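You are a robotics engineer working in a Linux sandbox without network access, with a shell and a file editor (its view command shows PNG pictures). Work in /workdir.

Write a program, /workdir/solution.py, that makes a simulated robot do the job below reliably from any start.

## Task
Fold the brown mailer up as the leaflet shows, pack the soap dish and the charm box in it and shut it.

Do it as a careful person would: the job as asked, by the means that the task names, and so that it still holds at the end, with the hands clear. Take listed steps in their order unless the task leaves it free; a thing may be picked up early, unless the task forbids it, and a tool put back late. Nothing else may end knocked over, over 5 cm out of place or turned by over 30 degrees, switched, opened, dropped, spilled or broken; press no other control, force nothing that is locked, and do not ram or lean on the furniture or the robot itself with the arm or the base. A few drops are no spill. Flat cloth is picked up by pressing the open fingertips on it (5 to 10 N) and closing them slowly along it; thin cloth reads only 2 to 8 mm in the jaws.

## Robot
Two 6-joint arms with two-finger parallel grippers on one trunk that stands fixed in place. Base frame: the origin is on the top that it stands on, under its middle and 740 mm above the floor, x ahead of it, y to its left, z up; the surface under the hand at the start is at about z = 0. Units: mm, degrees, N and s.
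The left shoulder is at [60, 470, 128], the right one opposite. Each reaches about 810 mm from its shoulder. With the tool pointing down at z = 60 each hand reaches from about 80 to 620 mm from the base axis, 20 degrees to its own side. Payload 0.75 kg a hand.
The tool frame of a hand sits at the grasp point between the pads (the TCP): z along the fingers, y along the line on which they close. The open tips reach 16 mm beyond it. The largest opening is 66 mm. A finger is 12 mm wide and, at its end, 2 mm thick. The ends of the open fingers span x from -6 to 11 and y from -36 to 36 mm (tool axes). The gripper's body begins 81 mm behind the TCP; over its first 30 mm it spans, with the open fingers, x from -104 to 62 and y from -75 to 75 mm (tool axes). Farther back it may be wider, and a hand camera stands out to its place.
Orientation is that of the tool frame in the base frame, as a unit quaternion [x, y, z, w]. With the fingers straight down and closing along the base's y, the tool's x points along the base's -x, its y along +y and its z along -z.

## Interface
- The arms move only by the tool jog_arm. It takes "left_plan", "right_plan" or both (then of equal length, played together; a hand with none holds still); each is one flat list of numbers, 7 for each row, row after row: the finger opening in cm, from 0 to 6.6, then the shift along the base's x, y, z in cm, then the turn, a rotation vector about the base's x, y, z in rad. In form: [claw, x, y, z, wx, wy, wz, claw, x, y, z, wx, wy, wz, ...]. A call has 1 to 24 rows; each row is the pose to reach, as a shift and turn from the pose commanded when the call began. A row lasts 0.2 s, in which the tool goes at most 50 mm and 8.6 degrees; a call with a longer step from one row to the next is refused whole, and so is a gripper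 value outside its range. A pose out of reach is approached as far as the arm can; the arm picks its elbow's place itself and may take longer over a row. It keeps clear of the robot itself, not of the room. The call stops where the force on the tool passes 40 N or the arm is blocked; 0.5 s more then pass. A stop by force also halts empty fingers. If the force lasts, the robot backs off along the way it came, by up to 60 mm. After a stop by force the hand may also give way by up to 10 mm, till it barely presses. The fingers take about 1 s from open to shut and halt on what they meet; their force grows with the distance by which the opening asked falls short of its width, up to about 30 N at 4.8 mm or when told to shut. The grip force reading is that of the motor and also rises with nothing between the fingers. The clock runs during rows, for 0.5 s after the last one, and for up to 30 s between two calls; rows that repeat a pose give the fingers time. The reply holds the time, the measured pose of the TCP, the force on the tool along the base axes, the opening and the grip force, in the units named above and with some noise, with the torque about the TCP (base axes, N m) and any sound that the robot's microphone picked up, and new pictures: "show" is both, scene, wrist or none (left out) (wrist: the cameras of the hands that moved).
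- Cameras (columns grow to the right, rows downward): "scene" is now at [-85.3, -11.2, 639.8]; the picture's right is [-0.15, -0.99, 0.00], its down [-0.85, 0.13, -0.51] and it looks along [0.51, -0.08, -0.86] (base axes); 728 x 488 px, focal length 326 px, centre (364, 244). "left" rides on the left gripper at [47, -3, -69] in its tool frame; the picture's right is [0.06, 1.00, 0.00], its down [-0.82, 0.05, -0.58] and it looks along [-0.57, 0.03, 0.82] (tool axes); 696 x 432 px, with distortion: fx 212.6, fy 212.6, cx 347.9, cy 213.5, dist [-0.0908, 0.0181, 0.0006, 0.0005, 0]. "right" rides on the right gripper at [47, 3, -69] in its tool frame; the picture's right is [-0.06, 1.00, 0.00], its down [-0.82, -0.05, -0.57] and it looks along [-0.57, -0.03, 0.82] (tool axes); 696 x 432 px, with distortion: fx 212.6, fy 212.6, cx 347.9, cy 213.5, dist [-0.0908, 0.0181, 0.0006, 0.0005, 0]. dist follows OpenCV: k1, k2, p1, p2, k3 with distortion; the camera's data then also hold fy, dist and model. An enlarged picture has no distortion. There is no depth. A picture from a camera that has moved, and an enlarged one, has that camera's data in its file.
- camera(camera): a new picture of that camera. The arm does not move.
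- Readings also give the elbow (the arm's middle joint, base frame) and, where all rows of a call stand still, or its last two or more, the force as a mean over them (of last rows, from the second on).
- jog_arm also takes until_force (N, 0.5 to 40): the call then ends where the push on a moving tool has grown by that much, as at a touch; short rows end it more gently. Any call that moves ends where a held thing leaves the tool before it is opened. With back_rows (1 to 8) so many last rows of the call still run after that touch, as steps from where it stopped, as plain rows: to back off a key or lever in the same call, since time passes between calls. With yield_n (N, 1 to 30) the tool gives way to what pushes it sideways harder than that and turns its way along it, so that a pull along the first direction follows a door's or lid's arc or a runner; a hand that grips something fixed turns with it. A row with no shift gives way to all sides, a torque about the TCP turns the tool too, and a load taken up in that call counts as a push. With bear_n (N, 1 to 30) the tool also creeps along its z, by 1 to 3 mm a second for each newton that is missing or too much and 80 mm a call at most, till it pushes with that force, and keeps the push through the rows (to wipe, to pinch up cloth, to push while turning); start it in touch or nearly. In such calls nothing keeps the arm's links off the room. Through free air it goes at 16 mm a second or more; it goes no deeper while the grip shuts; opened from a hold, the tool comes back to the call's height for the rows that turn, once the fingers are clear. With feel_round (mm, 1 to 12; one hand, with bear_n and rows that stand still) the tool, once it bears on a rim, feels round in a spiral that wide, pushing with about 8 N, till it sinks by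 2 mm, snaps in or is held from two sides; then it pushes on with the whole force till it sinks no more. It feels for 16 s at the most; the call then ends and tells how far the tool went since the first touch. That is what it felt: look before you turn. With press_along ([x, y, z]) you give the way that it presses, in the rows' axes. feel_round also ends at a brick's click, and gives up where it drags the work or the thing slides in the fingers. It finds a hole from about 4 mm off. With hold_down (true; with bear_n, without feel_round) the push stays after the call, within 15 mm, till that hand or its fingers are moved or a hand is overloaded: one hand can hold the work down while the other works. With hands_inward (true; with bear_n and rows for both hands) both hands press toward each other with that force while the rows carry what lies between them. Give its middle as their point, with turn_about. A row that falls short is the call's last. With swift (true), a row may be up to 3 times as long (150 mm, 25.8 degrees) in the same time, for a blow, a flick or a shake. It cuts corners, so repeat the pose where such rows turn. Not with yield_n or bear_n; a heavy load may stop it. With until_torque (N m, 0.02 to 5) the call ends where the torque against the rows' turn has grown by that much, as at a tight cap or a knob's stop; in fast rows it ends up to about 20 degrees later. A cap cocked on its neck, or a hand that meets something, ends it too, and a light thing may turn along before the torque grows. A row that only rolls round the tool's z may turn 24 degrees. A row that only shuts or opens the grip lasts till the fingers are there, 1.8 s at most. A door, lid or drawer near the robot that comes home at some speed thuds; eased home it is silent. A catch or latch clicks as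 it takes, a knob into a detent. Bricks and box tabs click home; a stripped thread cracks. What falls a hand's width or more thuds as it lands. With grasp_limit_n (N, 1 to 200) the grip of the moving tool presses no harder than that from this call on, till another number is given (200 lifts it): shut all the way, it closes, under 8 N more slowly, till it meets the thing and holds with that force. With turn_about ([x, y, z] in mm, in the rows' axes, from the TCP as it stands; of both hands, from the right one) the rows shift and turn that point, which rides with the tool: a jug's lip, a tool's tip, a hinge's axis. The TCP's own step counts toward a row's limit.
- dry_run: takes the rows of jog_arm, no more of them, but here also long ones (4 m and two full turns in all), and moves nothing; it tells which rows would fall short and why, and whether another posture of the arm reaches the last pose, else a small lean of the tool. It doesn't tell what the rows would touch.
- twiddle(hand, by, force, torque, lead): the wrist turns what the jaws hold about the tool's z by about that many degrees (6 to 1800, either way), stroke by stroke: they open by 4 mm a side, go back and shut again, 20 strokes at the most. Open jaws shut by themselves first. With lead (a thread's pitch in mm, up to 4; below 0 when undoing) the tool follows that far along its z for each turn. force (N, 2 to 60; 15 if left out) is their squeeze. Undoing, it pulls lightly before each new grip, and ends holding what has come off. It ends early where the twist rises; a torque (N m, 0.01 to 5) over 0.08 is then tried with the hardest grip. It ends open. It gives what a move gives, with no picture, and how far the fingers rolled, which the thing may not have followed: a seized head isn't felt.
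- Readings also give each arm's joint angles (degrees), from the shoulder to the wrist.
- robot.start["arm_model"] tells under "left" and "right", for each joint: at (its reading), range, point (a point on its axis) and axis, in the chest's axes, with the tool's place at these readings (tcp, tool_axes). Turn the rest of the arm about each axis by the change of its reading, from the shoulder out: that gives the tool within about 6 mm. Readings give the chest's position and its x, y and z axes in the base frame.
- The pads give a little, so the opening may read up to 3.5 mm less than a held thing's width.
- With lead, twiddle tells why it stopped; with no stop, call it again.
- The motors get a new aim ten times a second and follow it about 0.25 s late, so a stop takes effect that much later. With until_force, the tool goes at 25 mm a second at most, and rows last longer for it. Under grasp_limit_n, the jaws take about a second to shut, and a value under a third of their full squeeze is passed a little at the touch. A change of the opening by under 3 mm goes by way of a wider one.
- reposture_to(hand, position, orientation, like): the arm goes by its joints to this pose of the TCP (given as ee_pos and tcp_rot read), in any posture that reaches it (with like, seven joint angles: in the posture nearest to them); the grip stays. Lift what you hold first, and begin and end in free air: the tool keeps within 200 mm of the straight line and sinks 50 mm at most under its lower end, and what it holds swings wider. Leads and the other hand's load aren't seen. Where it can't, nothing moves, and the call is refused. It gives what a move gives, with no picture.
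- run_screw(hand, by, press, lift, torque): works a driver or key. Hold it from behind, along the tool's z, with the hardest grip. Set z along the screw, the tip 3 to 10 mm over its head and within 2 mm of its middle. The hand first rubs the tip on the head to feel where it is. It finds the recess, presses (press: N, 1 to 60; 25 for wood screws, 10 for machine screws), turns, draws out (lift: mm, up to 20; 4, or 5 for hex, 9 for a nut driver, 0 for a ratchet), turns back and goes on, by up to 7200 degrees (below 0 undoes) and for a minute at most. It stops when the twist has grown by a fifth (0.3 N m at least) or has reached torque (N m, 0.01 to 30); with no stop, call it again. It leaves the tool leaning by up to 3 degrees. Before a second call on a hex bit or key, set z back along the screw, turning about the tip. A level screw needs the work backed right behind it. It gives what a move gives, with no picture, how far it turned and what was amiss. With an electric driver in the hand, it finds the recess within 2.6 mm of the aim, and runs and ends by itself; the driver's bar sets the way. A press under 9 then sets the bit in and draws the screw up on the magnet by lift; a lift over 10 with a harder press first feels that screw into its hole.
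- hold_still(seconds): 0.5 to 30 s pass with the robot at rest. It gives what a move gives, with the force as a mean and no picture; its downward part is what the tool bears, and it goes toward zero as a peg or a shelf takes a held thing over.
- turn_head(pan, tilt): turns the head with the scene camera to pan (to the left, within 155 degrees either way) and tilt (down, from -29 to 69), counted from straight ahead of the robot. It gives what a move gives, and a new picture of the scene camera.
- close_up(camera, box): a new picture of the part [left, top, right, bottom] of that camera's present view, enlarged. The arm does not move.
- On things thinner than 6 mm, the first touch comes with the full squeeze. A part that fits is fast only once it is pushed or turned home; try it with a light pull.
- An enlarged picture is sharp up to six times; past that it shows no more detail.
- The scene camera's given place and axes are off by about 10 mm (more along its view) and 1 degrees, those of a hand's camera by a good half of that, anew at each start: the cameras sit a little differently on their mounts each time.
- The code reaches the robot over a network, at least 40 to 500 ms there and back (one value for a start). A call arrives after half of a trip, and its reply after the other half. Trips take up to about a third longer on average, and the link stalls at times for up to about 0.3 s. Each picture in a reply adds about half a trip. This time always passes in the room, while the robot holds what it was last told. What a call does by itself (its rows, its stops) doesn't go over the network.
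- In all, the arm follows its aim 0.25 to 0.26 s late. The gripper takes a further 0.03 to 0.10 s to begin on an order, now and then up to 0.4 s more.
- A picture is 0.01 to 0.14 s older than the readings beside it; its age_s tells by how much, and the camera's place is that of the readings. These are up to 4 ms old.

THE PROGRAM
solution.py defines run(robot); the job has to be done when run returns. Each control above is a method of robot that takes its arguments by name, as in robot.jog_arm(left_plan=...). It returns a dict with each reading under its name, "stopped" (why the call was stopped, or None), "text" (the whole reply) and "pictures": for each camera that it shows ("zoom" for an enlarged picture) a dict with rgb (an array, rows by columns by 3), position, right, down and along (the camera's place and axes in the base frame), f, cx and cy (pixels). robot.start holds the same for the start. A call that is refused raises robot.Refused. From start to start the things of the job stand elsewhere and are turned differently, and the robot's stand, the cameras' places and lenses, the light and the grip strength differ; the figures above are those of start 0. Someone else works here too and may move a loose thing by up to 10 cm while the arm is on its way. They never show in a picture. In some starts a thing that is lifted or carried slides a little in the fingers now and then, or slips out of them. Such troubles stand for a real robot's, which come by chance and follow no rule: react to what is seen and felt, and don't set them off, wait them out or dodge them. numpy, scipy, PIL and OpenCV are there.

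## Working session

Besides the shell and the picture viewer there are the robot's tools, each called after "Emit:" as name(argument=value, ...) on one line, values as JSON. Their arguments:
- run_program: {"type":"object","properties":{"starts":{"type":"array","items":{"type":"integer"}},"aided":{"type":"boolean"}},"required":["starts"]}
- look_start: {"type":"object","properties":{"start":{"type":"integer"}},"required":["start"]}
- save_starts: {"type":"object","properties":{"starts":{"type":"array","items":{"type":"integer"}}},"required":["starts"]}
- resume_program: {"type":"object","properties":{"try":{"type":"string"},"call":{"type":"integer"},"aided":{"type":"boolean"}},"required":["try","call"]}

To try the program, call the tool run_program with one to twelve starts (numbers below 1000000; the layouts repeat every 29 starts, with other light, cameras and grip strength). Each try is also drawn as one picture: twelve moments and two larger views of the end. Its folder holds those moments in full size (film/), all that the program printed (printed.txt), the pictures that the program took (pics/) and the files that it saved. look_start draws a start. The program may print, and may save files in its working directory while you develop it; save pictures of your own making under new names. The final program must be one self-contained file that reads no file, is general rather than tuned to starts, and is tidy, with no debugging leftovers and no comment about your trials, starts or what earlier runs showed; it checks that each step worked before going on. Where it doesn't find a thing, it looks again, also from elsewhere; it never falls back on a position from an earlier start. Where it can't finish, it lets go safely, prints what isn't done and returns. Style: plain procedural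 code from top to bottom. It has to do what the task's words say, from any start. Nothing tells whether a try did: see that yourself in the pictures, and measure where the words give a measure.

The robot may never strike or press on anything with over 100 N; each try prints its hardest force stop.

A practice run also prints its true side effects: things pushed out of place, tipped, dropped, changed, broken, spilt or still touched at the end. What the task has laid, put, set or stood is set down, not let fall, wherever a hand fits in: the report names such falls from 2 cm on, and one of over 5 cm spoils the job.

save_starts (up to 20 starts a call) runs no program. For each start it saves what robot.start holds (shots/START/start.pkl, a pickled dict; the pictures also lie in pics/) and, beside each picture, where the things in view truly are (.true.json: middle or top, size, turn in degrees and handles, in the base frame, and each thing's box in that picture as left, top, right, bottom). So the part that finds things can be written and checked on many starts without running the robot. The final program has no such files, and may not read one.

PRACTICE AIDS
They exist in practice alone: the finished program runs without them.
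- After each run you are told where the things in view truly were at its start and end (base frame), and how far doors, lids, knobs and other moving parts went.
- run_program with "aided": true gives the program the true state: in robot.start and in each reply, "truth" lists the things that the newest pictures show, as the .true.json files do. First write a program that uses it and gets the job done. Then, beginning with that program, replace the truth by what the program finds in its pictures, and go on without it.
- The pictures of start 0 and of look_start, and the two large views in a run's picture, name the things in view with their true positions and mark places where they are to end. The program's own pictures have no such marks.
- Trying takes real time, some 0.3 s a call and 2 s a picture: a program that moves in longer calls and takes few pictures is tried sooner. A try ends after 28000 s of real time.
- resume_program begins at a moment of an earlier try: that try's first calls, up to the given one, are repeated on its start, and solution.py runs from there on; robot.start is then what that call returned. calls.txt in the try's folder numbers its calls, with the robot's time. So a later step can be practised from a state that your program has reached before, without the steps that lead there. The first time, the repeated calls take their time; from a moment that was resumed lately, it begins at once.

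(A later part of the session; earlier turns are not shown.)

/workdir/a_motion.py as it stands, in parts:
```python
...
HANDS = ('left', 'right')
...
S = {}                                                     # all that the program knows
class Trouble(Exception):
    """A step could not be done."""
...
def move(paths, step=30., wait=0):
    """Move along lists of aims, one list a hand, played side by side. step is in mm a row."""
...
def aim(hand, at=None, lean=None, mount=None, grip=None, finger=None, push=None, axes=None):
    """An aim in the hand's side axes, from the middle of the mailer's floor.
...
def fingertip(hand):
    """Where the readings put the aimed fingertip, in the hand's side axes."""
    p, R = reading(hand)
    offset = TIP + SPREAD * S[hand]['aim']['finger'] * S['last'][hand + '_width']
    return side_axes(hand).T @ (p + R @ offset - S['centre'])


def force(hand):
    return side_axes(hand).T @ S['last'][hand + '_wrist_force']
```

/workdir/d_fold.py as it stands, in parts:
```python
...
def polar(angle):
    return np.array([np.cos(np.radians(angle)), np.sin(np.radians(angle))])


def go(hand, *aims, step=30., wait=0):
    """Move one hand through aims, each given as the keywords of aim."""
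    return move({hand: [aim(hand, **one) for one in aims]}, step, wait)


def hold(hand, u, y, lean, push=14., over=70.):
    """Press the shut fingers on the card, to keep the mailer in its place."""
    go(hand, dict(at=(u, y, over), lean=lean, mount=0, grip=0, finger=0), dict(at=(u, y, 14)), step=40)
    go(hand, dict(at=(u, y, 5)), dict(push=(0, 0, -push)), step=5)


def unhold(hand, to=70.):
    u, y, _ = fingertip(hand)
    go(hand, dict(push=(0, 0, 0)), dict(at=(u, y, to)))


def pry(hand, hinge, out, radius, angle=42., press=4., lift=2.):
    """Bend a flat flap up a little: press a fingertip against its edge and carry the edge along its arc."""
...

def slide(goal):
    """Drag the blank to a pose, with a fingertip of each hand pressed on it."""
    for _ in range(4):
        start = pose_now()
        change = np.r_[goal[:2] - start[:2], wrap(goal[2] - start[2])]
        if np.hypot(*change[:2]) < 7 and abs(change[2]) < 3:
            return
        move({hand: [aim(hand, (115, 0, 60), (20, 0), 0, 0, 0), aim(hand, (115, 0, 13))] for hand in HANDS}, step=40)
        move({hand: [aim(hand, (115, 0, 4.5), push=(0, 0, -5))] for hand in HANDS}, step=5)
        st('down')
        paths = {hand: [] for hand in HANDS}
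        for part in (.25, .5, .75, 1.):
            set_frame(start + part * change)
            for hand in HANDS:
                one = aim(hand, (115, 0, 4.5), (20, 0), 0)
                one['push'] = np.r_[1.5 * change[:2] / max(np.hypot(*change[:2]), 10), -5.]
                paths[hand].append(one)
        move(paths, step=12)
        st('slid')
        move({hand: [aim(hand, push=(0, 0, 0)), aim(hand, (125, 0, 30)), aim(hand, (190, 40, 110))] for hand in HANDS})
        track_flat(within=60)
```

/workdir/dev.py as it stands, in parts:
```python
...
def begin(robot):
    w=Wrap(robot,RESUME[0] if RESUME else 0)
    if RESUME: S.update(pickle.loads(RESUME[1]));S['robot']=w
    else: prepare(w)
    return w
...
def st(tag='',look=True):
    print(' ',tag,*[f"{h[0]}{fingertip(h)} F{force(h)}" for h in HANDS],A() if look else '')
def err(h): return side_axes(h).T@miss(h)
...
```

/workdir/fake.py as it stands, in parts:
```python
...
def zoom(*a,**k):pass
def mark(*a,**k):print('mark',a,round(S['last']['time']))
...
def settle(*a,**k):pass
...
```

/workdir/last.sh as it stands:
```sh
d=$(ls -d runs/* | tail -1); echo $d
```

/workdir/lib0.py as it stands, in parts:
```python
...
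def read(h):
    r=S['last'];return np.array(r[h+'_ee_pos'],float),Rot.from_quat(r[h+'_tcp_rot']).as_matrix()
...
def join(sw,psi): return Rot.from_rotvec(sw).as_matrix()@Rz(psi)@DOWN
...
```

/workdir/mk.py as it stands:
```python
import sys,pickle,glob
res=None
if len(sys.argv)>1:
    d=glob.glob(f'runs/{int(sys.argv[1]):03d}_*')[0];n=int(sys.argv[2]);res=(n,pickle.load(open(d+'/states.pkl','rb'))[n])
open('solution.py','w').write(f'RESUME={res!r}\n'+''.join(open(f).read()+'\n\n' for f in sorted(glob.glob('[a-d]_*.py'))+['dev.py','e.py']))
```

Emit:
resume_program(try="036_start16", call=46, aided=true)

```text
start 16: the program ran to its end; ended at 94 s after 28 calls; force stops 0; side effects: mailer lid is still touched; picture: runs/037_start16/film.png
truly, at the start (base frame, mm): brown mailer middle [215.0, -18.0, 2.0], turned 88.0 degrees; soap dish middle [146.0, 312.0, 9.0], turned -58.0 degrees; brown mailer inside top [211.0, -18.0, 3.0], turned 88.0 degrees; charm box middle [223.0, -353.0, 9.0], turned 34.0 degrees; brown mailer right front ear middle [303.0, 89.0, 2.0], turned to -0.0 degrees (shut 90.0, open 0.0); brown mailer right outer wall middle [219.0, 100.0, 2.0], turned to -0.0 degrees (shut 90.0, open 0.0); brown mailer right wall top middle [219.0, 132.0, 2.0], turned to 0.0 degrees (shut 90.0, open 0.0); brown mailer right inner wall middle [220.0, 165.0, 2.0], turned to 0.0 degrees (shut 90.0, open 0.0); brown mailer front wall middle [301.0, -21.0, 2.0], turned to 0.0 degrees (shut 90.0, open 0.0); brown mailer left front ear middle [296.0, -131.0, 2.0], turned to -0.0 degrees (shut 90.0, open 0.0); brown mailer right back ear middle [134.0, 94.0, 2.0], turned to 0.0 degrees (shut 90.0, open 0.0); brown mailer left wall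 top middle [211.0, -169.0, 2.0], turned to 0.0 degrees (shut 90.0, open 0.0); brown mailer left outer wall middle [212.0, -136.0, 2.0], turned to -0.0 degrees (shut 90.0, open 0.0); brown mailer left inner wall middle [210.0, -201.0, 2.0], turned to 0.0 degrees (shut 90.0, open 0.0); brown mailer back wall middle [129.0, -16.0, 2.0], turned to -0.0 degrees (shut 90.0, open 0.0); brown mailer left back ear middle [127.0, -126.0, 2.0], turned to 0.0 degrees (shut 90.0, open 0.0)
truly, at the end (base frame, mm): brown mailer middle [325.0, 3.0, 2.0], turned 90.0 degrees; soap dish middle [146.0, 312.0, 9.0], turned -58.0 degrees; brown mailer inside top [321.0, 3.0, 3.0], turned 90.0 degrees; charm box middle [223.0, -353.0, 9.0], turned 34.0 degrees; brown mailer right lid wing middle [154.0, 103.0, 2.0], turned to 0.0 degrees (shut 90.0, open 0.0); brown mailer lid middle [154.0, 4.0, 2.0], turned to 0.1 degrees (shut 90.0, open 0.0); brown mailer back wall middle [239.0, 3.0, 2.0], turned to -0.1 degrees (shut 90.0, open 0.0); brown mailer left lid wing middle [153.0, -95.0, 2.0], turned to 0.2 degrees (shut 90.0, open 0.0); brown mailer right back ear middle [241.0, 113.0, 2.0], turned to 0.1 degrees (shut 90.0, open 0.0); brown mailer left back ear middle [239.0, -106.0, 2.0], turned to 0.1 degrees (shut 90.0, open 0.0); brown mailer tuck flap middle [74.0, 4.0, 2.0], turned to 0.1 degrees (shut 90.0, open 0.0); brown mailer left outer wall middle [324.0, -115.0, 2.0], turned to 0.0 degrees (shut 90.0, open 0.0); brown mailer right outer wall middle [325.0, 121.0, 2.0], turned to 0.0 degrees (shut 90.0, open 0.0); brown mailer right wall top middle [326.0, 154.0, 2.0], turned to 0.4 degrees (shut 90.0, open 0.0); brown mailer left wall top middle [324.0, -148.0, 2.0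], turned to 0.5 degrees (shut 90.0, open 0.0); brown mailer right inner wall middle [326.0, 186.0, 2.0], turned to -0.0 degrees (shut 90.0, open 0.0)
truly, parts that move: brown mailer right front ear turns from 90 (shut) to 0 (open) degrees: -0 at the start, -0 to -0 on the way, 0 at the end; brown mailer right outer wall turns from 90 (shut) to 0 (open) degrees: -0 at the start, -0 to -0 on the way, 0 at the end; brown mailer right wall top turns from 90 (shut) to 0 (open) degrees: 0 at the start, 0 to 0.4 on the way, 0.4 at the end; brown mailer right inner wall turns from 90 (shut) to 0 (open) degrees: 0 at the start, 0 to 0 on the way, -0 at the end; brown mailer front wall turns from 90 (shut) to 0 (open) degrees: 0 at the start, 0 to 0.1 on the way, 0.1 at the end; brown mailer left front ear turns from 90 (shut) to 0 (open) degrees: -0 at the start, -0 to 0.1 on the way, 0.1 at the end; brown mailer right back ear turns from 90 (shut) to 0 (open) degrees: 0 at the start, 0 to 0.1 on the way, 0.1 at the end; brown mailer left wall top turns from 90 (shut) to 0 (open) degrees: 0 at the start, 0 to 0.6 on the way, 0.5 at the end
  hold l[139.4 180.9  71.2] F[ 0.6  1.  -0.8] r[ 25.7 152.1   4.6] F[ 4.5  0.8 17.8]  [(325, 3, 2, 90.0, 0)]
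  edge l[128.9 180.2   1.5] F[15.   2.2  7.6] r[ 25.6 152.1   4.6] F[ 4.1  1.1 19.2]  [(325, 3, 2, 90.0, 0)]
  arc l[105.5 180.8  36.4] F[ 1.1  0.  -1.3] r[ 25.6 152.1   4.6] F[ 4.4  1.1 20.2]  [(325, 3, 2, 90.0, 0)]
  pried l[134.4 181.3   5.1] F[-0.   0.5  0.6] r[ 25.6 152.1   4.6] F[ 3.   0.7 19. ]  [(325, 3, 2, 90.0, 0)]
  12 l[127.4 179.9   2.7] F[20.   2.1 12.9] r[ 25.6 152.1   4.5] F[ 3.9 -0.4 19.8]  [(325, 3, 2, 90.0, 0)]
  22 l[115.8 181.8  11.3] F[ 0.1 -0.2 -1.5] r[ 25.7 152.1   4.6] F[ 6.2  0.3 19.4]  [(325, 3, 2, 90.0, 0)]
  35 l[108.  181.7  19.1] F[ 0.8 -0.6 -1.5] r[ 25.6 152.1   4.6] F[ 4.9  1.  20. ]  [(325, 3, 2, 90.0, 0)]
  46 l[ 98.7 181.4  22. ] F[2.  0.8 1.2] r[ 25.6 152.1   4.6] F[ 4.4  1.  19.5]  [(325, 3, 2, 90.0, 0)]
  55 l[ 89.5 182.1  22.6] F[2.3 1.  0.6] r[ 25.6 152.1   4.6] F[ 3.6  1.  19. ]  [(325, 3, 2, 90.0, 0)]
  grip l[ 90.7 182.3  20.5] F[-1.7 -1.  -1. ] r[ 25.6 152.1   4.6] F[ 4.1  1.  18.5]  [(325, 3, 2, 90.0, 0)]
0.1 25.8
```

```bash
cd /workdir; cat > e.py <<'E'
def wings():
    r=S['robot'].camera(camera='scene');o={t['name'][13:]:t['now'] for t in r['truth'] if 'now' in t}
    return '%5.1f %5.1f'%(o.get('right lid wing',-99),o.get('left lid wing',-99))
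def both(*aims,step=30,wait=0): return move({h:[aim(h,**a) for a in aims] for h in HANDS},step,wait)
def tips(): return ' '.join(f"{fingertip(h)[[0,2]]}F{force(h)[[0,2]]}" for h in HANDS)
def run(robot):
    robot=begin(robot)
    both(dict(at=(140,181,70),lean=(3,-8),mount=-90,grip=30,finger=-1))
    for lean,mount,grip,press in(((3,-8),-90,30,1.5),((3,-8),-90,30,4),((5,-22),-90,30,1.5),((5,-22),-90,30,4),((-10,-8),-90,30,2.5),((18,-8),-90,30,2.5),((5,-40),-90,30,2.5),
                                 ((19,0),0,0,2.5),((19,-25),0,0,2.5),((45,-25),0,0,2.5),((20,-8),-90,0,2.5),((45,-25),-90,0,2.5)):
        both(dict(at=(138,181,14),lean=lean,mount=mount,grip=grip,finger=-1));settle(*HANDS)
        both(dict(at=(136,181,2),push=(0,0,-2)),dict(at=(127+5*(mount==0),181,2)),dict(push=(-press,0,-1)),step=4)
        print(lean,mount,grip,press);print('    ',tips())
        for z in(6,12):
            both(dict(at=(127+5*(mount==0)-z*z/100,181,z),push=(-press,0,.5)),step=6);print('    ',tips(),wings())
        both(dict(at=(138,181,14),push=(0,0,0)))
E
python3 mk.py 36 46
```

```text
(no output)
```

Emit:
resume_program(try="036_start16", call=46, aided=true)

```text
start 16: the program ran to its end; ended at 188 s after 103 calls; force stops 0; side effects: none; picture: runs/038_start16/film.png
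truly, at the start (base frame, mm): brown mailer middle [215.0, -18.0, 2.0], turned 88.0 degrees; soap dish middle [146.0, 312.0, 9.0], turned -58.0 degrees; brown mailer inside top [211.0, -18.0, 3.0], turned 88.0 degrees; charm box middle [223.0, -353.0, 9.0], turned 34.0 degrees; brown mailer right front ear middle [303.0, 89.0, 2.0], turned to -0.0 degrees (shut 90.0, open 0.0); brown mailer right outer wall middle [219.0, 100.0, 2.0], turned to -0.0 degrees (shut 90.0, open 0.0); brown mailer right wall top middle [219.0, 132.0, 2.0], turned to 0.0 degrees (shut 90.0, open 0.0); brown mailer right inner wall middle [220.0, 165.0, 2.0], turned to 0.0 degrees (shut 90.0, open 0.0); brown mailer front wall middle [301.0, -21.0, 2.0], turned to 0.0 degrees (shut 90.0, open 0.0); brown mailer left front ear middle [296.0, -131.0, 2.0], turned to -0.0 degrees (shut 90.0, open 0.0); brown mailer right back ear middle [134.0, 94.0, 2.0], turned to 0.0 degrees (shut 90.0, open 0.0); brown mailer left wall top middle [211.0, -169.0, 2.0], turned to 0.0 degrees (shut 90.0, open 0.0); brown mailer left outer wall middle [212.0, -136.0, 2.0], turned to -0.0 degrees (shut 90.0, open 0.0); brown mailer left inner wall middle [210.0, -201.0, 2.0], turned to 0.0 degrees (shut 90.0, open 0.0); brown mailer back wall middle [129.0, -16.0, 2.0], turned to -0.0 degrees (shut 90.0, open 0.0); brown mailer left back ear middle [127.0, -126.0, 2.0], turned to 0.0 degrees (shut 90.0, open 0.0)
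truly, at the end (base frame, mm): brown mailer middle [326.0, 1.0, 2.0], turned 90.0 degrees; soap dish middle [146.0, 312.0, 9.0], turned -58.0 degrees; brown mailer inside top [322.0, 1.0, 3.0], turned 90.0 degrees; charm box middle [223.0, -353.0, 9.0], turned 34.0 degrees; brown mailer left lid wing middle [154.0, -97.0, 2.0], turned to 0.3 degrees (shut 90.0, open 0.0); brown mailer right lid wing middle [155.0, 100.0, 2.0], turned to 1.2 degrees (shut 90.0, open 0.0); brown mailer left back ear middle [240.0, -109.0, 2.0], turned to 0.1 degrees (shut 90.0, open 0.0); brown mailer right back ear middle [242.0, 111.0, 2.0], turned to 0.0 degrees (shut 90.0, open 0.0); brown mailer lid middle [155.0, 2.0, 2.0], turned to -0.0 degrees (shut 90.0, open 0.0); brown mailer tuck flap middle [75.0, 2.0, 2.0], turned to 0.1 degrees (shut 90.0, open 0.0); brown mailer back wall middle [239.0, 1.0, 2.0], turned to -0.0 degrees (shut 90.0, open 0.0); brown mailer left wall top middle [325.0, -150.0, 2.0], turned to 0.5 degrees (shut 90.0, open 0.0); brown mailer right wall top middle [327.0, 152.0, 2.0], turned to 0.4 degrees (shut 90.0, open 0.0); brown mailer left outer wall middle [325.0, -117.0, 2.0], turned to 0.0 degrees (shut 90.0, open 0.0); brown mailer left inner wall middle [325.0, -182.0, 2.0], turned to -0.0 degrees (shut 90.0, open 0.0); brown mailer right outer wall middle [326.0, 119.0, 2.0], turned to 0.0 degrees (shut 90.0, open 0.0)
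truly, parts that move: brown mailer right front ear turns from 90 (shut) to 0 (open) degrees: -0 at the start, -0 to -0 on the way, 0 at the end; brown mailer right outer wall turns from 90 (shut) to 0 (open) degrees: -0 at the start, -0 to 0.1 on the way, 0 at the end; brown mailer right wall top turns from 90 (shut) to 0 (open) degrees: 0 at the start, 0 to 0.4 on the way, 0.4 at the end; brown mailer right inner wall turns from 90 (shut) to 0 (open) degrees: 0 at the start, 0 to 0 on the way, -0 at the end; brown mailer front wall turns from 90 (shut) to 0 (open) degrees: 0 at the start, 0 to 0 on the way, 0 at the end; brown mailer left front ear turns from 90 (shut) to 0 (open) degrees: -0 at the start, -0 to 0.1 on the way, 0.1 at the end; brown mailer right back ear turns from 90 (shut) to 0 (open) degrees: 0 at the start, 0 to 0 on the way, 0 at the end; brown mailer left wall top turns from 90 (shut) to 0 (open) degrees: 0 at the start, 0 to 0.6 on the way, 0.5 at the end
 2.6]F[ 1.2 -0.3] [123.9   3.9]F[2.1 0.2]
     [121.4   8.1]F[-0.5 -0.5] [123.2   8.5]F[-0.2 -0.5]   0.0   0.0
     [121.2  12.8]F[-0.7 -1.3] [122.   13.7]F[ 0.2 -1.9]   0.0   0.0
(3, -8) -90 30 4
     [127.4   1.3]F[7.8 1.9] [126.9   0.9]F[9.1 1.9]
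     [126.9   2.9]F[ 5.9 -1.2] [127.3   2.9]F[ 6.3 -2.1]   1.6   2.0
     [119.7  11.8]F[-0.1 -1.2] [118.2  13. ]F[-0.9 -1.2]   1.2   1.1
(5, -22) -90 30 1.5
     [126.8   1.9]F[3.4 2.9] [128.4   1.3]F[5.9 2.8]
     [127.8   4.6]F[ 2.1 -1.7] [126.5   3.8]F[ 4.2 -0.8]   1.0   0.7
     [127.7   9.5]F[ 2.3 -1.9] [126.6   9.5]F[ 2.9 -2.5]   1.0   0.9
(5, -22) -90 30 4
     [126.1   1.8]F[6.7 5. ] [128.2   1.1]F[8.6 5. ]
     [126.9   2.7]F[ 6.5 -1.8] [127.4   4.4]F[ 5.8 -1.4]   0.7   3.7
     [126.7   8.4]F[ 6.5 -2.1] [127.6   8.6]F[ 5.7 -2.1]   2.9   3.7
(-10, -8) -90 30 2.5
     [129.4   8.3]F[11.1 14.6] [127.7   7.5]F[ 9.4 11.8]
     [122.9  10. ]F[ 1.  -0.6] [121.8   8. ]F[ 0.9 -0.8]  -0.0   0.0
     [121.5  13.2]F[ 1.3 -1.7] [121.7  11.2]F[ 0.9 -1.1]  -0.0   0.0
(18, -8) -90 30 2.5
     [124.1   4. ]F[1.  0.6] [126.    0.8]F[ 1.8 -0.2]
     [121.6   9. ]F[ 0.7 -2.5] [121.8   7.3]F[ 0.3 -0.6]  -0.0  -0.0
     [120.7  15.4]F[-0.1 -1.3] [120.6  13.5]F[-0.3 -1.4]  -0.0  -0.0
(5, -40) -90 30 2.5
     [130.7   3.4]F[9.5 7.5] [126.1   2.5]F[5.1 5.9]
     [127.6   4.3]F[ 3.  -1.4] [127.    3.3]F[ 3.7 -1.8]   0.6   0.4
     [127.3   8.6]F[ 3.8 -2. ] [127.1   7.4]F[ 3.7 -1.1]   1.3   0.8
(19, 0) 0 0 2.5
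     [128.3   3.8]F[1.5 0.7] [130.1   2.8]F[ 1.  -0.2]
     [124.2   9.6]F[-1.7 -2. ] [127.6   8.6]F[ 0.3 -1.3]   1.3   1.4
     [124.3  14.4]F[ 0.2 -1.8] [126.2  14.3]F[ 0.1 -1.9]   1.3   1.4
(19, -25) 0 0 2.5
     [133.3   1.8]F[10.3 10.1] [129.8   1.7]F[1.  1.3]
     [129.1   5.1]F[-0.3 -1.2] [129.2   6.4]F[ 1.1 -2.1]   1.1  -0.0
     [127.6  11.7]F[ 1.3 -1.9] [128.5  12. ]F[ 0.9 -1.4]   1.1  -0.0
(45, -25) 0 0 2.5
     [132.2   4.2]F[13.6 14.7] [132.9   4. ]F[11.7 11.7]
     [128.6   7.6]F[ 0.6 -1.9] [129.4   6.9]F[ 0.4 -1.7]   1.1  -0.0
     [127.3  14.6]F[-0.2 -0.9] [128.4  12.7]F[ 0.8 -1.1]   1.1  -0.0
(20, -8) -90 0 2.5
     [128.9   0.9]F[6.3 0.2] [127.    0.6]F[7.6 0.4]
     [129.   4.]F[ 6.  -1.5] [126.7   3.9]F[ 5.6 -2. ]   0.9   0.3
     [128.9   8.8]F[ 6.1 -1.9] [127.2   9.8]F[ 6.  -1.7]   1.2   0.9
(45, -25) -90 0 2.5
     [129.6   2.1]F[8.2 6.2] [126.4   1.8]F[8.1 2.9]
     [126.8   5.6]F[-1.2 -1.9] [125.2   7.1]F[ 1.1 -1.5]   1.2   0.3
     [124.3  12.6]F[ 1.  -1.3] [123.   14.3]F[ 0.8 -1.3]   1.2   0.3
```

```bash
cd /workdir; cat $(sh last.sh)/printed.txt | cut -c1-160
```

```text
(3, -8) -90 30 1.5
     [124.1   2.6]F[ 1.2 -0.3] [123.9   3.9]F[2.1 0.2]
     [121.4   8.1]F[-0.5 -0.5] [123.2   8.5]F[-0.2 -0.5]   0.0   0.0
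     [121.2  12.8]F[-0.7 -1.3] [122.   13.7]F[ 0.2 -1.9]   0.0   0.0
(3, -8) -90 30 4
     [127.4   1.3]F[7.8 1.9] [126.9   0.9]F[9.1 1.9]
     [126.9   2.9]F[ 5.9 -1.2] [127.3   2.9]F[ 6.3 -2.1]   1.6   2.0
     [119.7  11.8]F[-0.1 -1.2] [118.2  13. ]F[-0.9 -1.2]   1.2   1.1
(5, -22) -90 30 1.5
     [126.8   1.9]F[3.4 2.9] [128.4   1.3]F[5.9 2.8]
     [127.8   4.6]F[ 2.1 -1.7] [126.5   3.8]F[ 4.2 -0.8]   1.0   0.7
     [127.7   9.5]F[ 2.3 -1.9] [126.6   9.5]F[ 2.9 -2.5]   1.0   0.9
(5, -22) -90 30 4
     [126.1   1.8]F[6.7 5. ] [128.2   1.1]F[8.6 5. ]
     [126.9   2.7]F[ 6.5 -1.8] [127.4   4.4]F[ 5.8 -1.4]   0.7   3.7
     [126.7   8.4]F[ 6.5 -2.1] [127.6   8.6]F[ 5.7 -2.1]   2.9   3.7
(-10, -8) -90 30 2.5
     [129.4   8.3]F[11.1 14.6] [127.7   7.5]F[ 9.4 11.8]
     [122.9  10. ]F[ 1.  -0.6] [121.8   8. ]F[ 0.9 -0.8]  -0.0   0.0
     [121.5  13.2]F[ 1.3 -1.7] [121.7  11.2]F[ 0.9 -1.1]  -0.0   0.0
(18, -8) -90 30 2.5
     [124.1   4. ]F[1.  0.6] [126.    0.8]F[ 1.8 -0.2]
     [121.6   9. ]F[ 0.7 -2.5] [121.8   7.3]F[ 0.3 -0.6]  -0.0  -0.0
     [120.7  15.4]F[-0.1 -1.3] [120.6  13.5]F[-0.3 -1.4]  -0.0  -0.0
(5, -40) -90 30 2.5
     [130.7   3.4]F[9.5 7.5] [126.1   2.5]F[5.1 5.9]
     [127.6   4.3]F[ 3.  -1.4] [127.    3.3]F[ 3.7 -1.8]   0.6   0.4
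     [127.3   8.6]F[ 3.8 -2. ] [127.1   7.4]F[ 3.7 -1.1]   1.3   0.8
(19, 0) 0 0 2.5
     [128.3   3.8]F[1.5 0.7] [130.1   2.8]F[ 1.  -0.2]
     [124.2   9.6]F[-1.7 -2. ] [127.6   8.6]F[ 0.3 -1.3]   1.3   1.4
     [124.3  14.4]F[ 0.2 -1.8] [126.2  14.3]F[ 0.1 -1.9]   1.3   1.4
(19, -25) 0 0 2.5
     [133.3   1.8]F[10.3 10.1] [129.8   1.7]F[1.  1.3]
     [129.1   5.1]F[-0.3 -1.2] [129.2   6.4]F[ 1.1 -2.1]   1.1  -0.0
     [127.6  11.7]F[ 1.3 -1.9] [128.5  12. ]F[ 0.9 -1.4]   1.1  -0.0
(45, -25) 0 0 2.5
     [132.2   4.2]F[13.6 14.7] [132.9   4. ]F[11.7 11.7]
     [128.6   7.6]F[ 0.6 -1.9] [129.4   6.9]F[ 0.4 -1.7]   1.1  -0.0
     [127.3  14.6]F[-0.2 -0.9] [128.4  12.7]F[ 0.8 -1.1]   1.1  -0.0
(20, -8) -90 0 2.5
     [128.9   0.9]F[6.3 0.2] [127.    0.6]F[7.6 0.4]
     [129.   4.]F[ 6.  -1.5] [126.7   3.9]F[ 5.6 -2. ]   0.9   0.3
     [128.9   8.8]F[ 6.1 -1.9] [127.2   9.8]F[ 6.  -1.7]   1.2   0.9
(45, -25) -90 0 2.5
     [129.6   2.1]F[8.2 6.2] [126.4   1.8]F[8.1 2.9]
     [126.8   5.6]F[-1.2 -1.9] [125.2   7.1]F[ 1.1 -1.5]   1.2   0.3
     [124.3  12.6]F[ 1.  -1.3] [123.   14.3]F[ 0.8 -1.3]   1.2   0.3
```

```bash
cd /workdir; python3 - <<'E'
s=open('d_fold.py').read()
a=s.index('def pry');b=s.index('def slide')
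s=s[:a]+'''def pry(hand, hinge, out, radius, angle=42., press=4.):
    """Bend a flat flap up a little: press the back of the shut fingers on its edge and carry the edge along its arc."""
    out, up = np.array([*out, 0.]), np.array([0., 0., 1.])
    root, radius = np.array([*hinge, 1.5]), radius + 1.5
    before = root + (radius + 7) * out
    for _ in range(3):
        go(hand, dict(at=before + 10 * up), step=40)
        settle(hand)
        go(hand, dict(at=before, push=-4 * up), dict(at=root + radius * out, push=-3 * up),
           dict(push=-press * out - 2 * up), step=4)
        st('edge')
        radius = np.clip((fingertip(hand) - root) @ out, radius - 3, radius + 3)
        arc = []
        for a in np.linspace(0, angle, 5)[1:]:
            c, s = polar(a)
            along, across = c * out + s * up, c * up - s * out
            arc.append(dict(at=root + radius * along, push=1.5 * across - press * along))
        go(hand, *arc, step=6)
        st('arc')
        held = (fingertip(hand) - root) @ along > radius - 2.5
        print('   held', held, (fingertip(hand) - root) @ along - radius)
        go(hand, dict(at=root + (radius + 10) * along, push=(0, 0, 0)), dict(at=before + 30 * up))
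        if held:
            return
    raise Trouble('a flap could not be lifted from the table')


'''+s[b:]
open('d_fold.py','w').write(s)
E
cat > e.py <<'E'
U=np.array([1.,0,0])
def wing_frame(b,l,e,rho,d,alpha):
    hinge=np.array([76.4,56.5,2])+59*np.r_[0,polar(b)]
    r,n=np.r_[0,polar(b+l)],np.r_[0,polar(b+l+90)]
    c,s=polar(e);w=c*U+s*n;c,s=polar(alpha)
    return hinge+rho*r+d*w,(c*w+s*r,s*w-c*r)
def run(robot):
    robot=begin(robot)
    h,o='left','right'
    al=-10;E=55;rho=66
    go(h,dict(at=(140,181,70),lean=(20,-12),mount=-90,grip=0,finger=0))
    hold(o,25,150,(28,-20),10);st('hold')
    pry(h,(76.4,181),(1,0),50.6);st('pried')
    _,ax=wing_frame(0,0,E,rho,0,al)
    go(h,dict(at=(140,181,10),axes=ax,grip=30,finger=-1));settle(h);go(h,dict(at=(134,181,2),push=(0,0,-2)))
    for w,s in((12,10),(22,12),(35,16),(46,21),(55,26)):
        p=np.array([76.4,181,2])+50.6*np.insert(polar(w),1,0)-s*np.insert(polar(E),1,0)
        go(h,dict(at=p,push=(-1,0,.5*(w>15))),step=8);st(w)
    go(h,dict(grip=0,push=(0,0,0)),wait=3);st('grip');print(S['last']['left_width'],S['last']['left_finger_force'])
    if S['last']['left_width']<1: return
    zoom((60,170,20),150)
    unhold(o);hold(o,50,10,(25,-15),10);mark('gripped')
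    for b,l,e,al in((15,2,54,5),(35,4,48,25),(60,5,38,42),(85,5,22,52),(85,0,0,55),(85,0,-22,55),(85,0,0,55),(95,-15,0,55),(105,-30,0,55),(115,-45,0,55)):
        p,ax=wing_frame(b,l,e,rho,30,al)
        p=p-6*ax[0]
        f=(40+1.2*b)/125
        go(h,dict(at=p,axes=ax,push=f*np.r_[0,polar(b+90)]),step=12);print(err(h),S['last']['left_width'],S['last']['left_wrist_torque']);st((b,l,e))
        if b in(60,115):zoom((0,60,40),300)
    mark('over')
E
python3 mk.py 36 46
```

```text
(no output)
```

Emit:
resume_program(try="036_start16", call=46, aided=true)

```text
start 16: the program ran to its end; ended at 113 s after 43 calls; force stops 0; side effects: mailer lid is still touched; picture: runs/039_start16/film.png
truly, at the start (base frame, mm): brown mailer middle [215.0, -18.0, 2.0], turned 88.0 degrees; soap dish middle [146.0, 312.0, 9.0], turned -58.0 degrees; brown mailer inside top [211.0, -18.0, 3.0], turned 88.0 degrees; charm box middle [223.0, -353.0, 9.0], turned 34.0 degrees; brown mailer right front ear middle [303.0, 89.0, 2.0], turned to -0.0 degrees (shut 90.0, open 0.0); brown mailer right outer wall middle [219.0, 100.0, 2.0], turned to -0.0 degrees (shut 90.0, open 0.0); brown mailer right wall top middle [219.0, 132.0, 2.0], turned to 0.0 degrees (shut 90.0, open 0.0); brown mailer right inner wall middle [220.0, 165.0, 2.0], turned to 0.0 degrees (shut 90.0, open 0.0); brown mailer front wall middle [301.0, -21.0, 2.0], turned to 0.0 degrees (shut 90.0, open 0.0); brown mailer left front ear middle [296.0, -131.0, 2.0], turned to -0.0 degrees (shut 90.0, open 0.0); brown mailer right back ear middle [134.0, 94.0, 2.0], turned to 0.0 degrees (shut 90.0, open 0.0); brown mailer left wall top middle [211.0, -169.0, 2.0], turned to 0.0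 degrees (shut 90.0, open 0.0); brown mailer left outer wall middle [212.0, -136.0, 2.0], turned to -0.0 degrees (shut 90.0, open 0.0); brown mailer left inner wall middle [210.0, -201.0, 2.0], turned to 0.0 degrees (shut 90.0, open 0.0); brown mailer back wall middle [129.0, -16.0, 2.0], turned to -0.0 degrees (shut 90.0, open 0.0); brown mailer left back ear middle [127.0, -126.0, 2.0], turned to 0.0 degrees (shut 90.0, open 0.0)
truly, at the end (base frame, mm): brown mailer middle [327.0, 3.0, 2.0], turned 96.0 degrees; soap dish middle [146.0, 312.0, 9.0], turned -58.0 degrees; brown mailer inside top [323.0, 2.0, 3.0], turned 96.0 degrees; charm box middle [223.0, -353.0, 9.0], turned 34.0 degrees; brown mailer lid middle [158.0, -15.0, 1.0], turned to 0.1 degrees (shut 90.0, open 0.0); brown mailer right lid wing middle [146.0, 83.0, 2.0], turned to 0.1 degrees (shut 90.0, open 0.0); brown mailer back wall middle [242.0, -6.0, 2.0], turned to -0.2 degrees (shut 90.0, open 0.0); brown mailer left lid wing middle [168.0, -114.0, 2.0], turned to 0.4 degrees (shut 90.0, open 0.0); brown mailer right back ear middle [231.0, 103.0, 2.0], turned to 0.2 degrees (shut 90.0, open 0.0); brown mailer tuck flap middle [78.0, -24.0, 2.0], turned to 0.1 degrees (shut 90.0, open 0.0); brown mailer left back ear middle [255.0, -115.0, 2.0], turned to 0.2 degrees (shut 90.0, open 0.0); brown mailer right outer wall middle [315.0, 120.0, 2.0], turned to 0.1 degrees (shut 90.0, open 0.0); brown mailer right wall top middle [311.0, 153.0, 2.0], turned to 0.4 degrees (shut 90.0, open 0.0); brown mailer left outer wall middle [340.0, -114.0, 2.0], turned to 0.1 degrees (shut 90.0, open 0.0); brown mailer right inner wall middle [308.0, 185.0, 2.0], turned to -0.0 degrees (shut 90.0, open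 0.0); brown mailer left wall top middle [343.0, -147.0, 2.0], turned to 0.5 degrees (shut 90.0, open 0.0)
truly, parts that move: brown mailer right front ear turns from 90 (shut) to 0 (open) degrees: -0 at the start, -0 to -0 on the way, 0 at the end; brown mailer right outer wall turns from 90 (shut) to 0 (open) degrees: -0 at the start, -0 to 0.1 on the way, 0.1 at the end; brown mailer right wall top turns from 90 (shut) to 0 (open) degrees: 0 at the start, 0 to 0.4 on the way, 0.4 at the end; brown mailer right inner wall turns from 90 (shut) to 0 (open) degrees: 0 at the start, 0 to 0 on the way, -0 at the end; brown mailer front wall turns from 90 (shut) to 0 (open) degrees: 0 at the start, 0 to 0 on the way, 0 at the end; brown mailer left front ear turns from 90 (shut) to 0 (open) degrees: -0 at the start, -0 to 0.1 on the way, 0.1 at the end; brown mailer right back ear turns from 90 (shut) to 0 (open) degrees: 0 at the start, 0 to 0.2 on the way, 0.2 at the end; brown mailer left wall top turns from 90 (shut) to 0 (open) degrees: 0 at the start, 0 to 0.6 on the way, 0.5 at the end
  hold l[140.9 180.7  70.1] F[-0.2  0.3 -0.1] r[ 24.9 151.7   4.7] F[ 2.1  0.4 17.7]  [(325, 2, 2, 90.0, 0)]
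  edge l[129.  180.2   0.8] F[8.4 1.1 2.2] r[ 24.9 151.7   4.7] F[ 3.4 -0.3 18.2]  [(325, 2, 2, 90.0, 0)]
  arc l[110.8 180.3  37.5] F[-0.3 -0.  -1.6] r[ 24.9 151.7   4.7] F[ 2.1 -0.5 17.2]  [(325, 2, 2, 90.0, 0)]
   held False -2.9514319491310843
  edge l[129.2 182.3   0.6] F[7.3 0.5 1.2] r[ 24.9 151.7   4.7] F[ 2.3 -0.  19. ]  [(325, 2, 2, 90.0, 0)]
  arc l[110.4 182.5  38.3] F[ 0.9  0.1 -1. ] r[ 24.9 151.7   4.7] F[ 3.1  0.3 17.8]  [(325, 2, 2, 90.0, 0)]
   held False -2.8713742708259957
  edge l[129.1 179.    0.7] F[6.7 0.2 1. ] r[ 24.9 151.7   4.7] F[ 2.  -0.7 17.2]  [(325, 2, 2, 90.0, 0)]
  arc l[111.2 179.5  37.9] F[ 0.9  0.3 -1.5] r[ 24.9 151.7   4.7] F[ 2.7 -0.6 18. ]  [(325, 2, 2, 90.0, 0)]
   held True -2.4416218918480936
  pried l[135.  179.7  32.2] F[-2.2 -1.2  0.7] r[ 24.9 151.7   4.7] F[ 3.6  0.2 17.8]  [(325, 2, 2, 90.0, 0)]
  12 l[127.5 179.3   1. ] F[18.   2.3  9.8] r[ 25.4 151.6   4.6] F[ 5.7 -1.2 19.9]  [(325, 2, 2, 90.0, 0)]
  22 l[127.4 179.9   2.4] F[13.7 -0.9 -0.1] r[ 25.4 151.2   4.4] F[ 5.3 -0.5 21. ]  [(325, 2, 2, 90.0, 0)]
  35 l[125.2 181.4   4.7] F[20.4  0.9 -1.3] r[ 27.3 151.3   4.6] F[ 9.9  0.5 23.3] rlwg=4 [(324, 2, 2, 91.0, 0)]
  46 l[121.1 182.6   5.2] F[27.4  3.6  2.3] r[ 30.3 150.5   4.5] F[15.4 -0.1 26.3] rlwg=3 [(325, 2, 2, 92.0, 0)]
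  55 l[112.8 187.    4.9] F[26.7  4.3  1.1] r[ 32.1 147.2   4.6] F[16.1 -0.5 24.6] rlwg=4 [(326, 2, 2, 95.0, 0)]
  grip l[ 91.3 181.9  22.3] F[-2.5 -0.3 -0.9] r[ 30.8 145.    4.5] F[ 8.7 -0.5 21.3]  [(327, 3, 2, 96.0, 0)]
0.1 26.3
```

```bash
cd /workdir; cat > e.py <<'E'
def wings():
    r=S['robot'].camera(camera='scene');o={t['name'][13:]:t['now'] for t in r['truth'] if 'now' in t}
    return '%5.1f'%(o.get('right lid wing',-99))
def run(robot):
    robot=begin(robot)
    h,o='left','right'
    go(h,dict(at=(140,181,70),lean=(20,-12),mount=-90,grip=0,finger=0))
    hold(o,25,150,(28,-20),10)
    for lean,grip,press in(((20,-12),0,4),((20,-12),0,8),((20,-30),0,4),((10,-25),0,4),((8,-22),40,4),((8,-22),40,2),((8,-5),40,4)):
        R=127+1.5*(grip==0)
        go(h,dict(at=(138,181,14),lean=lean,grip=grip,finger=-1));settle(h)
        go(h,dict(at=(135,181,1.5),push=(0,0,-4)),dict(at=(R,181,1.5),push=(0,0,-3)),dict(push=(-press,0,-2)),step=4)
        print(lean,grip,press,fingertip(h),force(h))
        for z in(2,4,6,9,12):
            go(h,dict(at=(R-z*z/100,181,z),push=(-press,0,.3)),step=6);print('    ',fingertip(h),force(h),wings())
        go(h,dict(at=(138,181,14),push=(0,0,0)))
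E
python3 mk.py 36 46
```

```text
(no output)
```

Emit:
resume_program(try="036_start16", call=46, aided=true)

```text
start 16: the program ran to its end; ended at 162 s after 104 calls; force stops 0; side effects: mailer lid is still touched; picture: runs/040_start16/film.png
truly, at the start (base frame, mm): brown mailer middle [215.0, -18.0, 2.0], turned 88.0 degrees; soap dish middle [146.0, 312.0, 9.0], turned -58.0 degrees; brown mailer inside top [211.0, -18.0, 3.0], turned 88.0 degrees; charm box middle [223.0, -353.0, 9.0], turned 34.0 degrees; brown mailer right front ear middle [303.0, 89.0, 2.0], turned to -0.0 degrees (shut 90.0, open 0.0); brown mailer right outer wall middle [219.0, 100.0, 2.0], turned to -0.0 degrees (shut 90.0, open 0.0); brown mailer right wall top middle [219.0, 132.0, 2.0], turned to 0.0 degrees (shut 90.0, open 0.0); brown mailer right inner wall middle [220.0, 165.0, 2.0], turned to 0.0 degrees (shut 90.0, open 0.0); brown mailer front wall middle [301.0, -21.0, 2.0], turned to 0.0 degrees (shut 90.0, open 0.0); brown mailer left front ear middle [296.0, -131.0, 2.0], turned to -0.0 degrees (shut 90.0, open 0.0); brown mailer right back ear middle [134.0, 94.0, 2.0], turned to 0.0 degrees (shut 90.0, open 0.0); brown mailer left wall top middle [211.0, -169.0, 2.0], turned to 0.0 degrees (shut 90.0, open 0.0); brown mailer left outer wall middle [212.0, -136.0, 2.0], turned to -0.0 degrees (shut 90.0, open 0.0); brown mailer left inner wall middle [210.0, -201.0, 2.0], turned to 0.0 degrees (shut 90.0, open 0.0); brown mailer back wall middle [129.0, -16.0, 2.0], turned to -0.0 degrees (shut 90.0, open 0.0); brown mailer left back ear middle [127.0, -126.0, 2.0], turned to 0.0 degrees (shut 90.0, open 0.0)
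truly, at the end (base frame, mm): brown mailer middle [325.0, 2.0, 2.0], turned 90.0 degrees; soap dish middle [146.0, 312.0, 9.0], turned -58.0 degrees; brown mailer inside top [321.0, 2.0, 3.0], turned 90.0 degrees; charm box middle [223.0, -353.0, 9.0], turned 34.0 degrees; brown mailer right lid wing middle [154.0, 101.0, 2.0], turned to 0.0 degrees (shut 90.0, open 0.0); brown mailer lid middle [154.0, 2.0, 1.0], turned to 0.1 degrees (shut 90.0, open 0.0); brown mailer back wall middle [239.0, 2.0, 2.0], turned to -0.1 degrees (shut 90.0, open 0.0); brown mailer left lid wing middle [153.0, -96.0, 2.0], turned to 0.3 degrees (shut 90.0, open 0.0); brown mailer right back ear middle [240.0, 112.0, 2.0], turned to 0.1 degrees (shut 90.0, open 0.0); brown mailer left back ear middle [240.0, -108.0, 2.0], turned to 0.2 degrees (shut 90.0, open 0.0); brown mailer tuck flap middle [74.0, 2.0, 2.0], turned to 0.1 degrees (shut 90.0, open 0.0); brown mailer left outer wall middle [325.0, -116.0, 2.0], turned to 0.0 degrees (shut 90.0, open 0.0); brown mailer right outer wall middle [325.0, 120.0, 2.0], turned to -0.0 degrees (shut 90.0, open 0.0); brown mailer right wall top middle [325.0, 153.0, 2.0], turned to 0.4 degrees (shut 90.0, open 0.0); brown mailer left wall top middle [325.0, -149.0, 2.0], turned to 0.5 degrees (shut 90.0, open 0.0); brown mailer right inner wall middle [325.0, 185.0, 2.0], turned to -0.0 degrees (shut 90.0, open 0.0)
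truly, parts that move: brown mailer right front ear turns from 90 (shut) to 0 (open) degrees: -0 at the start, -0 to -0 on the way, 0 at the end; brown mailer right outer wall turns from 90 (shut) to 0 (open) degrees: -0 at the start, -0 to -0 on the way, -0 at the end; brown mailer right wall top turns from 90 (shut) to 0 (open) degrees: 0 at the start, 0 to 0.4 on the way, 0.4 at the end; brown mailer right inner wall turns from 90 (shut) to 0 (open) degrees: 0 at the start, 0 to 0 on the way, -0 at the end; brown mailer front wall turns from 90 (shut) to 0 (open) degrees: 0 at the start, 0 to 0 on the way, 0 at the end; brown mailer left front ear turns from 90 (shut) to 0 (open) degrees: -0 at the start, -0 to 0.1 on the way, 0.1 at the end; brown mailer right back ear turns from 90 (shut) to 0 (open) degrees: 0 at the start, 0 to 0.1 on the way, 0.1 at the end; brown mailer left wall top turns from 90 (shut) to 0 (open) degrees: 0 at the start, 0 to 0.6 on the way, 0.5 at the end
(20, -12) 0 4 [129.  180.8   0.7] [9.6 1.6 3.9]
     [128.9 180.8   0.8] [10.8  1.2  3.2]   0.0
     [128.9 180.8   1.1] [11.  -0.1 -1.2]   0.4
     [128.9 180.5   3.2] [ 8.9  0.4 -1.5]   3.0
     [128.7 180.5   5.4] [ 8.3  0.3 -1.9]   5.5
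     [128.8 180.5   8. ] [ 8.8  0.5 -2.5]   9.4
(20, -12) 0 8 [128.3 178.3   0.8] [14.9  1.4  4.1]
     [128.2 178.2   0.8] [13.2  0.9  0.3]   0.0
     [128.3 178.2   1.5] [13.3  1.3 -1.6]   1.1
     [127.9 178.3   4.2] [11.2  0.1 -1.7]   4.5
     [127.9 178.    6.2] [12.5  0.1 -1.8]   6.7
     [127.6 178.2   9. ] [12.5  0.6 -1. ]   9.7
(20, -30) 0 4 [128.7 176.    2.2] [12.4  0.2 12.8]
     [128.2 176.    2.2] [10.4 -1.3  6.6]   0.0
     [128.2 175.9   2.2] [ 7.7 -1.5 -0.7]   0.1
     [128.2 176.    2.8] [ 5.7 -2.4 -1.3]   0.8
     [128.4 176.5   6.3] [ 5.9 -1.8 -1.5]   4.1
     [121.8 180.4  11.7] [ 0.9  0.8 -2.1]   1.1
(10, -25) 0 4 [130.8 179.2   1.6] [13.5  0.2 13.2]
     [128.5 178.8   1.9] [10.1 -0.2  2.6]   1.1
     [128.6 178.8   2. ] [ 7.7 -0.3 -0.9]   1.1
     [128.6 178.8   2.2] [ 8.2 -1.  -1.6]   1.4
     [128.3 178.9   5.7] [ 6.4 -2.2  0.3]   5.8
     [128.  178.8   7.7] [ 6.3 -0.7 -2.1]   7.9
(8, -22) 40 4 [127.7 180.1   1.4] [11.5  1.2 10.1]
     [127.4 180.1   1.4] [10.   0.6  6.8]  -0.0
     [127.4 180.1   1.5] [ 7.1 -0.1 -0.9]   0.1
     [127.4 179.7   2.7] [ 5.2 -0.6 -0.9]   1.3
     [127.4 179.8   4.6] [ 6.6 -1.7 -1.1]   3.7
     [127.3 179.7   7. ] [ 6.8 -0.4 -2.7]   6.4
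(8, -22) 40 2 [127.4 180.9   2.2] [5.8 0.6 0.7]
     [127.3 180.9   2.3] [7.  0.4 0.2]   0.2
     [127.3 181.1   3.9] [ 5.5 -1.4 -0.9]   1.8
     [127.3 180.8   5.6] [ 4.9 -0.4 -3.2]   3.8
     [126.9 181.    8.1] [ 4.9  0.4 -2.9]   6.8
     [126.8 180.9  10.6] [ 4.9  0.4 -2.7]   9.9
(8, -5) 40 4 [127.4 180.6   0.3] [ 7.  -0.6  2.8]
     [127.3 180.6   0.3] [ 8.6 -0.1  0.3]   0.0
     [127.4 180.7   1.5] [ 6.4 -1.8 -1.9]   1.4
     [127.4 180.8   3.2] [ 8.7  0.2 -1. ]   3.7
     [127.2 181.    5.9] [ 6.9 -0.1 -2.1]   6.8
     [126.7 180.6   8.5] [ 6.4  0.7 -1.5]   9.8
```

```bash
cd /workdir; python3 - <<'E'
s=open('d_fold.py').read()
s=s.replace("angle=42., press=4.):","angle=42., press=6.):").replace("push=1.5 * across - press * along))\n        go(hand, *arc, step=6)","push=.5 * across - press * along))\n        go(hand, *arc, step=2)")
open('d_fold.py','w').write(s)
E
cat > e.py <<'E'
U=np.array([1.,0,0])
def wing_frame(b,l,e,rho,d,alpha):
    hinge=np.array([76.4,56.5,2])+59*np.r_[0,polar(b)]
    r,n=np.r_[0,polar(b+l)],np.r_[0,polar(b+l+90)]
    c,s=polar(e);w=c*U+s*n;c,s=polar(alpha)
    return hinge+rho*r+d*w,(c*w+s*r,s*w-c*r)
def run(robot):
    robot=begin(robot)
    h,o='left','right'
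    al=-10;E=55;rho=66
    go(h,dict(at=(140,181,70),lean=(20,-5),mount=-90,grip=0,finger=0))
    hold(o,25,150,(28,-20),10);st('hold')
    pry(h,(76.4,181),(1,0),50.6,angle=46);st('pried')
    _,ax=wing_frame(0,0,E,rho,0,al)
    go(h,dict(at=(140,181,10),axes=ax,grip=30,finger=-1));settle(h);go(h,dict(at=(134,181,2),push=(0,0,-2)))
    for w,s in((12,10),(22,12),(35,16),(46,21),(55,26)):
        p=np.array([76.4,181,2])+50.6*np.insert(polar(w),1,0)-s*np.insert(polar(E),1,0)
        go(h,dict(at=p,push=(-1,0,.5*(w>15))),step=5);st(w)
    go(h,dict(grip=0,push=(0,0,0)),wait=3);st('grip');print(S['last']['left_width'],S['last']['left_finger_force'])
    if S['last']['left_width']<1: return
    zoom((60,170,20),150)
    unhold(o);hold(o,50,10,(25,-15),10);mark('gripped')
    for b,l,e,al in((15,2,54,5),(35,4,48,25),(60,5,38,42),(85,5,22,52),(85,0,0,55),(85,0,-22,55),(85,0,0,55),(95,-15,0,55),(105,-30,0,55),(115,-45,0,55)):
        p,ax=wing_frame(b,l,e,rho,30,al)
        p=p-6*ax[0]
        f=(40+1.2*b)/125
        go(h,dict(at=p,axes=ax,push=f*np.r_[0,polar(b+90)]),step=12);print(err(h),S['last']['left_width'],S['last']['left_wrist_torque']);st((b,l,e))
        if b in(60,115):zoom((0,60,40),300)
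    mark('over')
E
python3 mk.py 36 46
```

```text
(no output)
```

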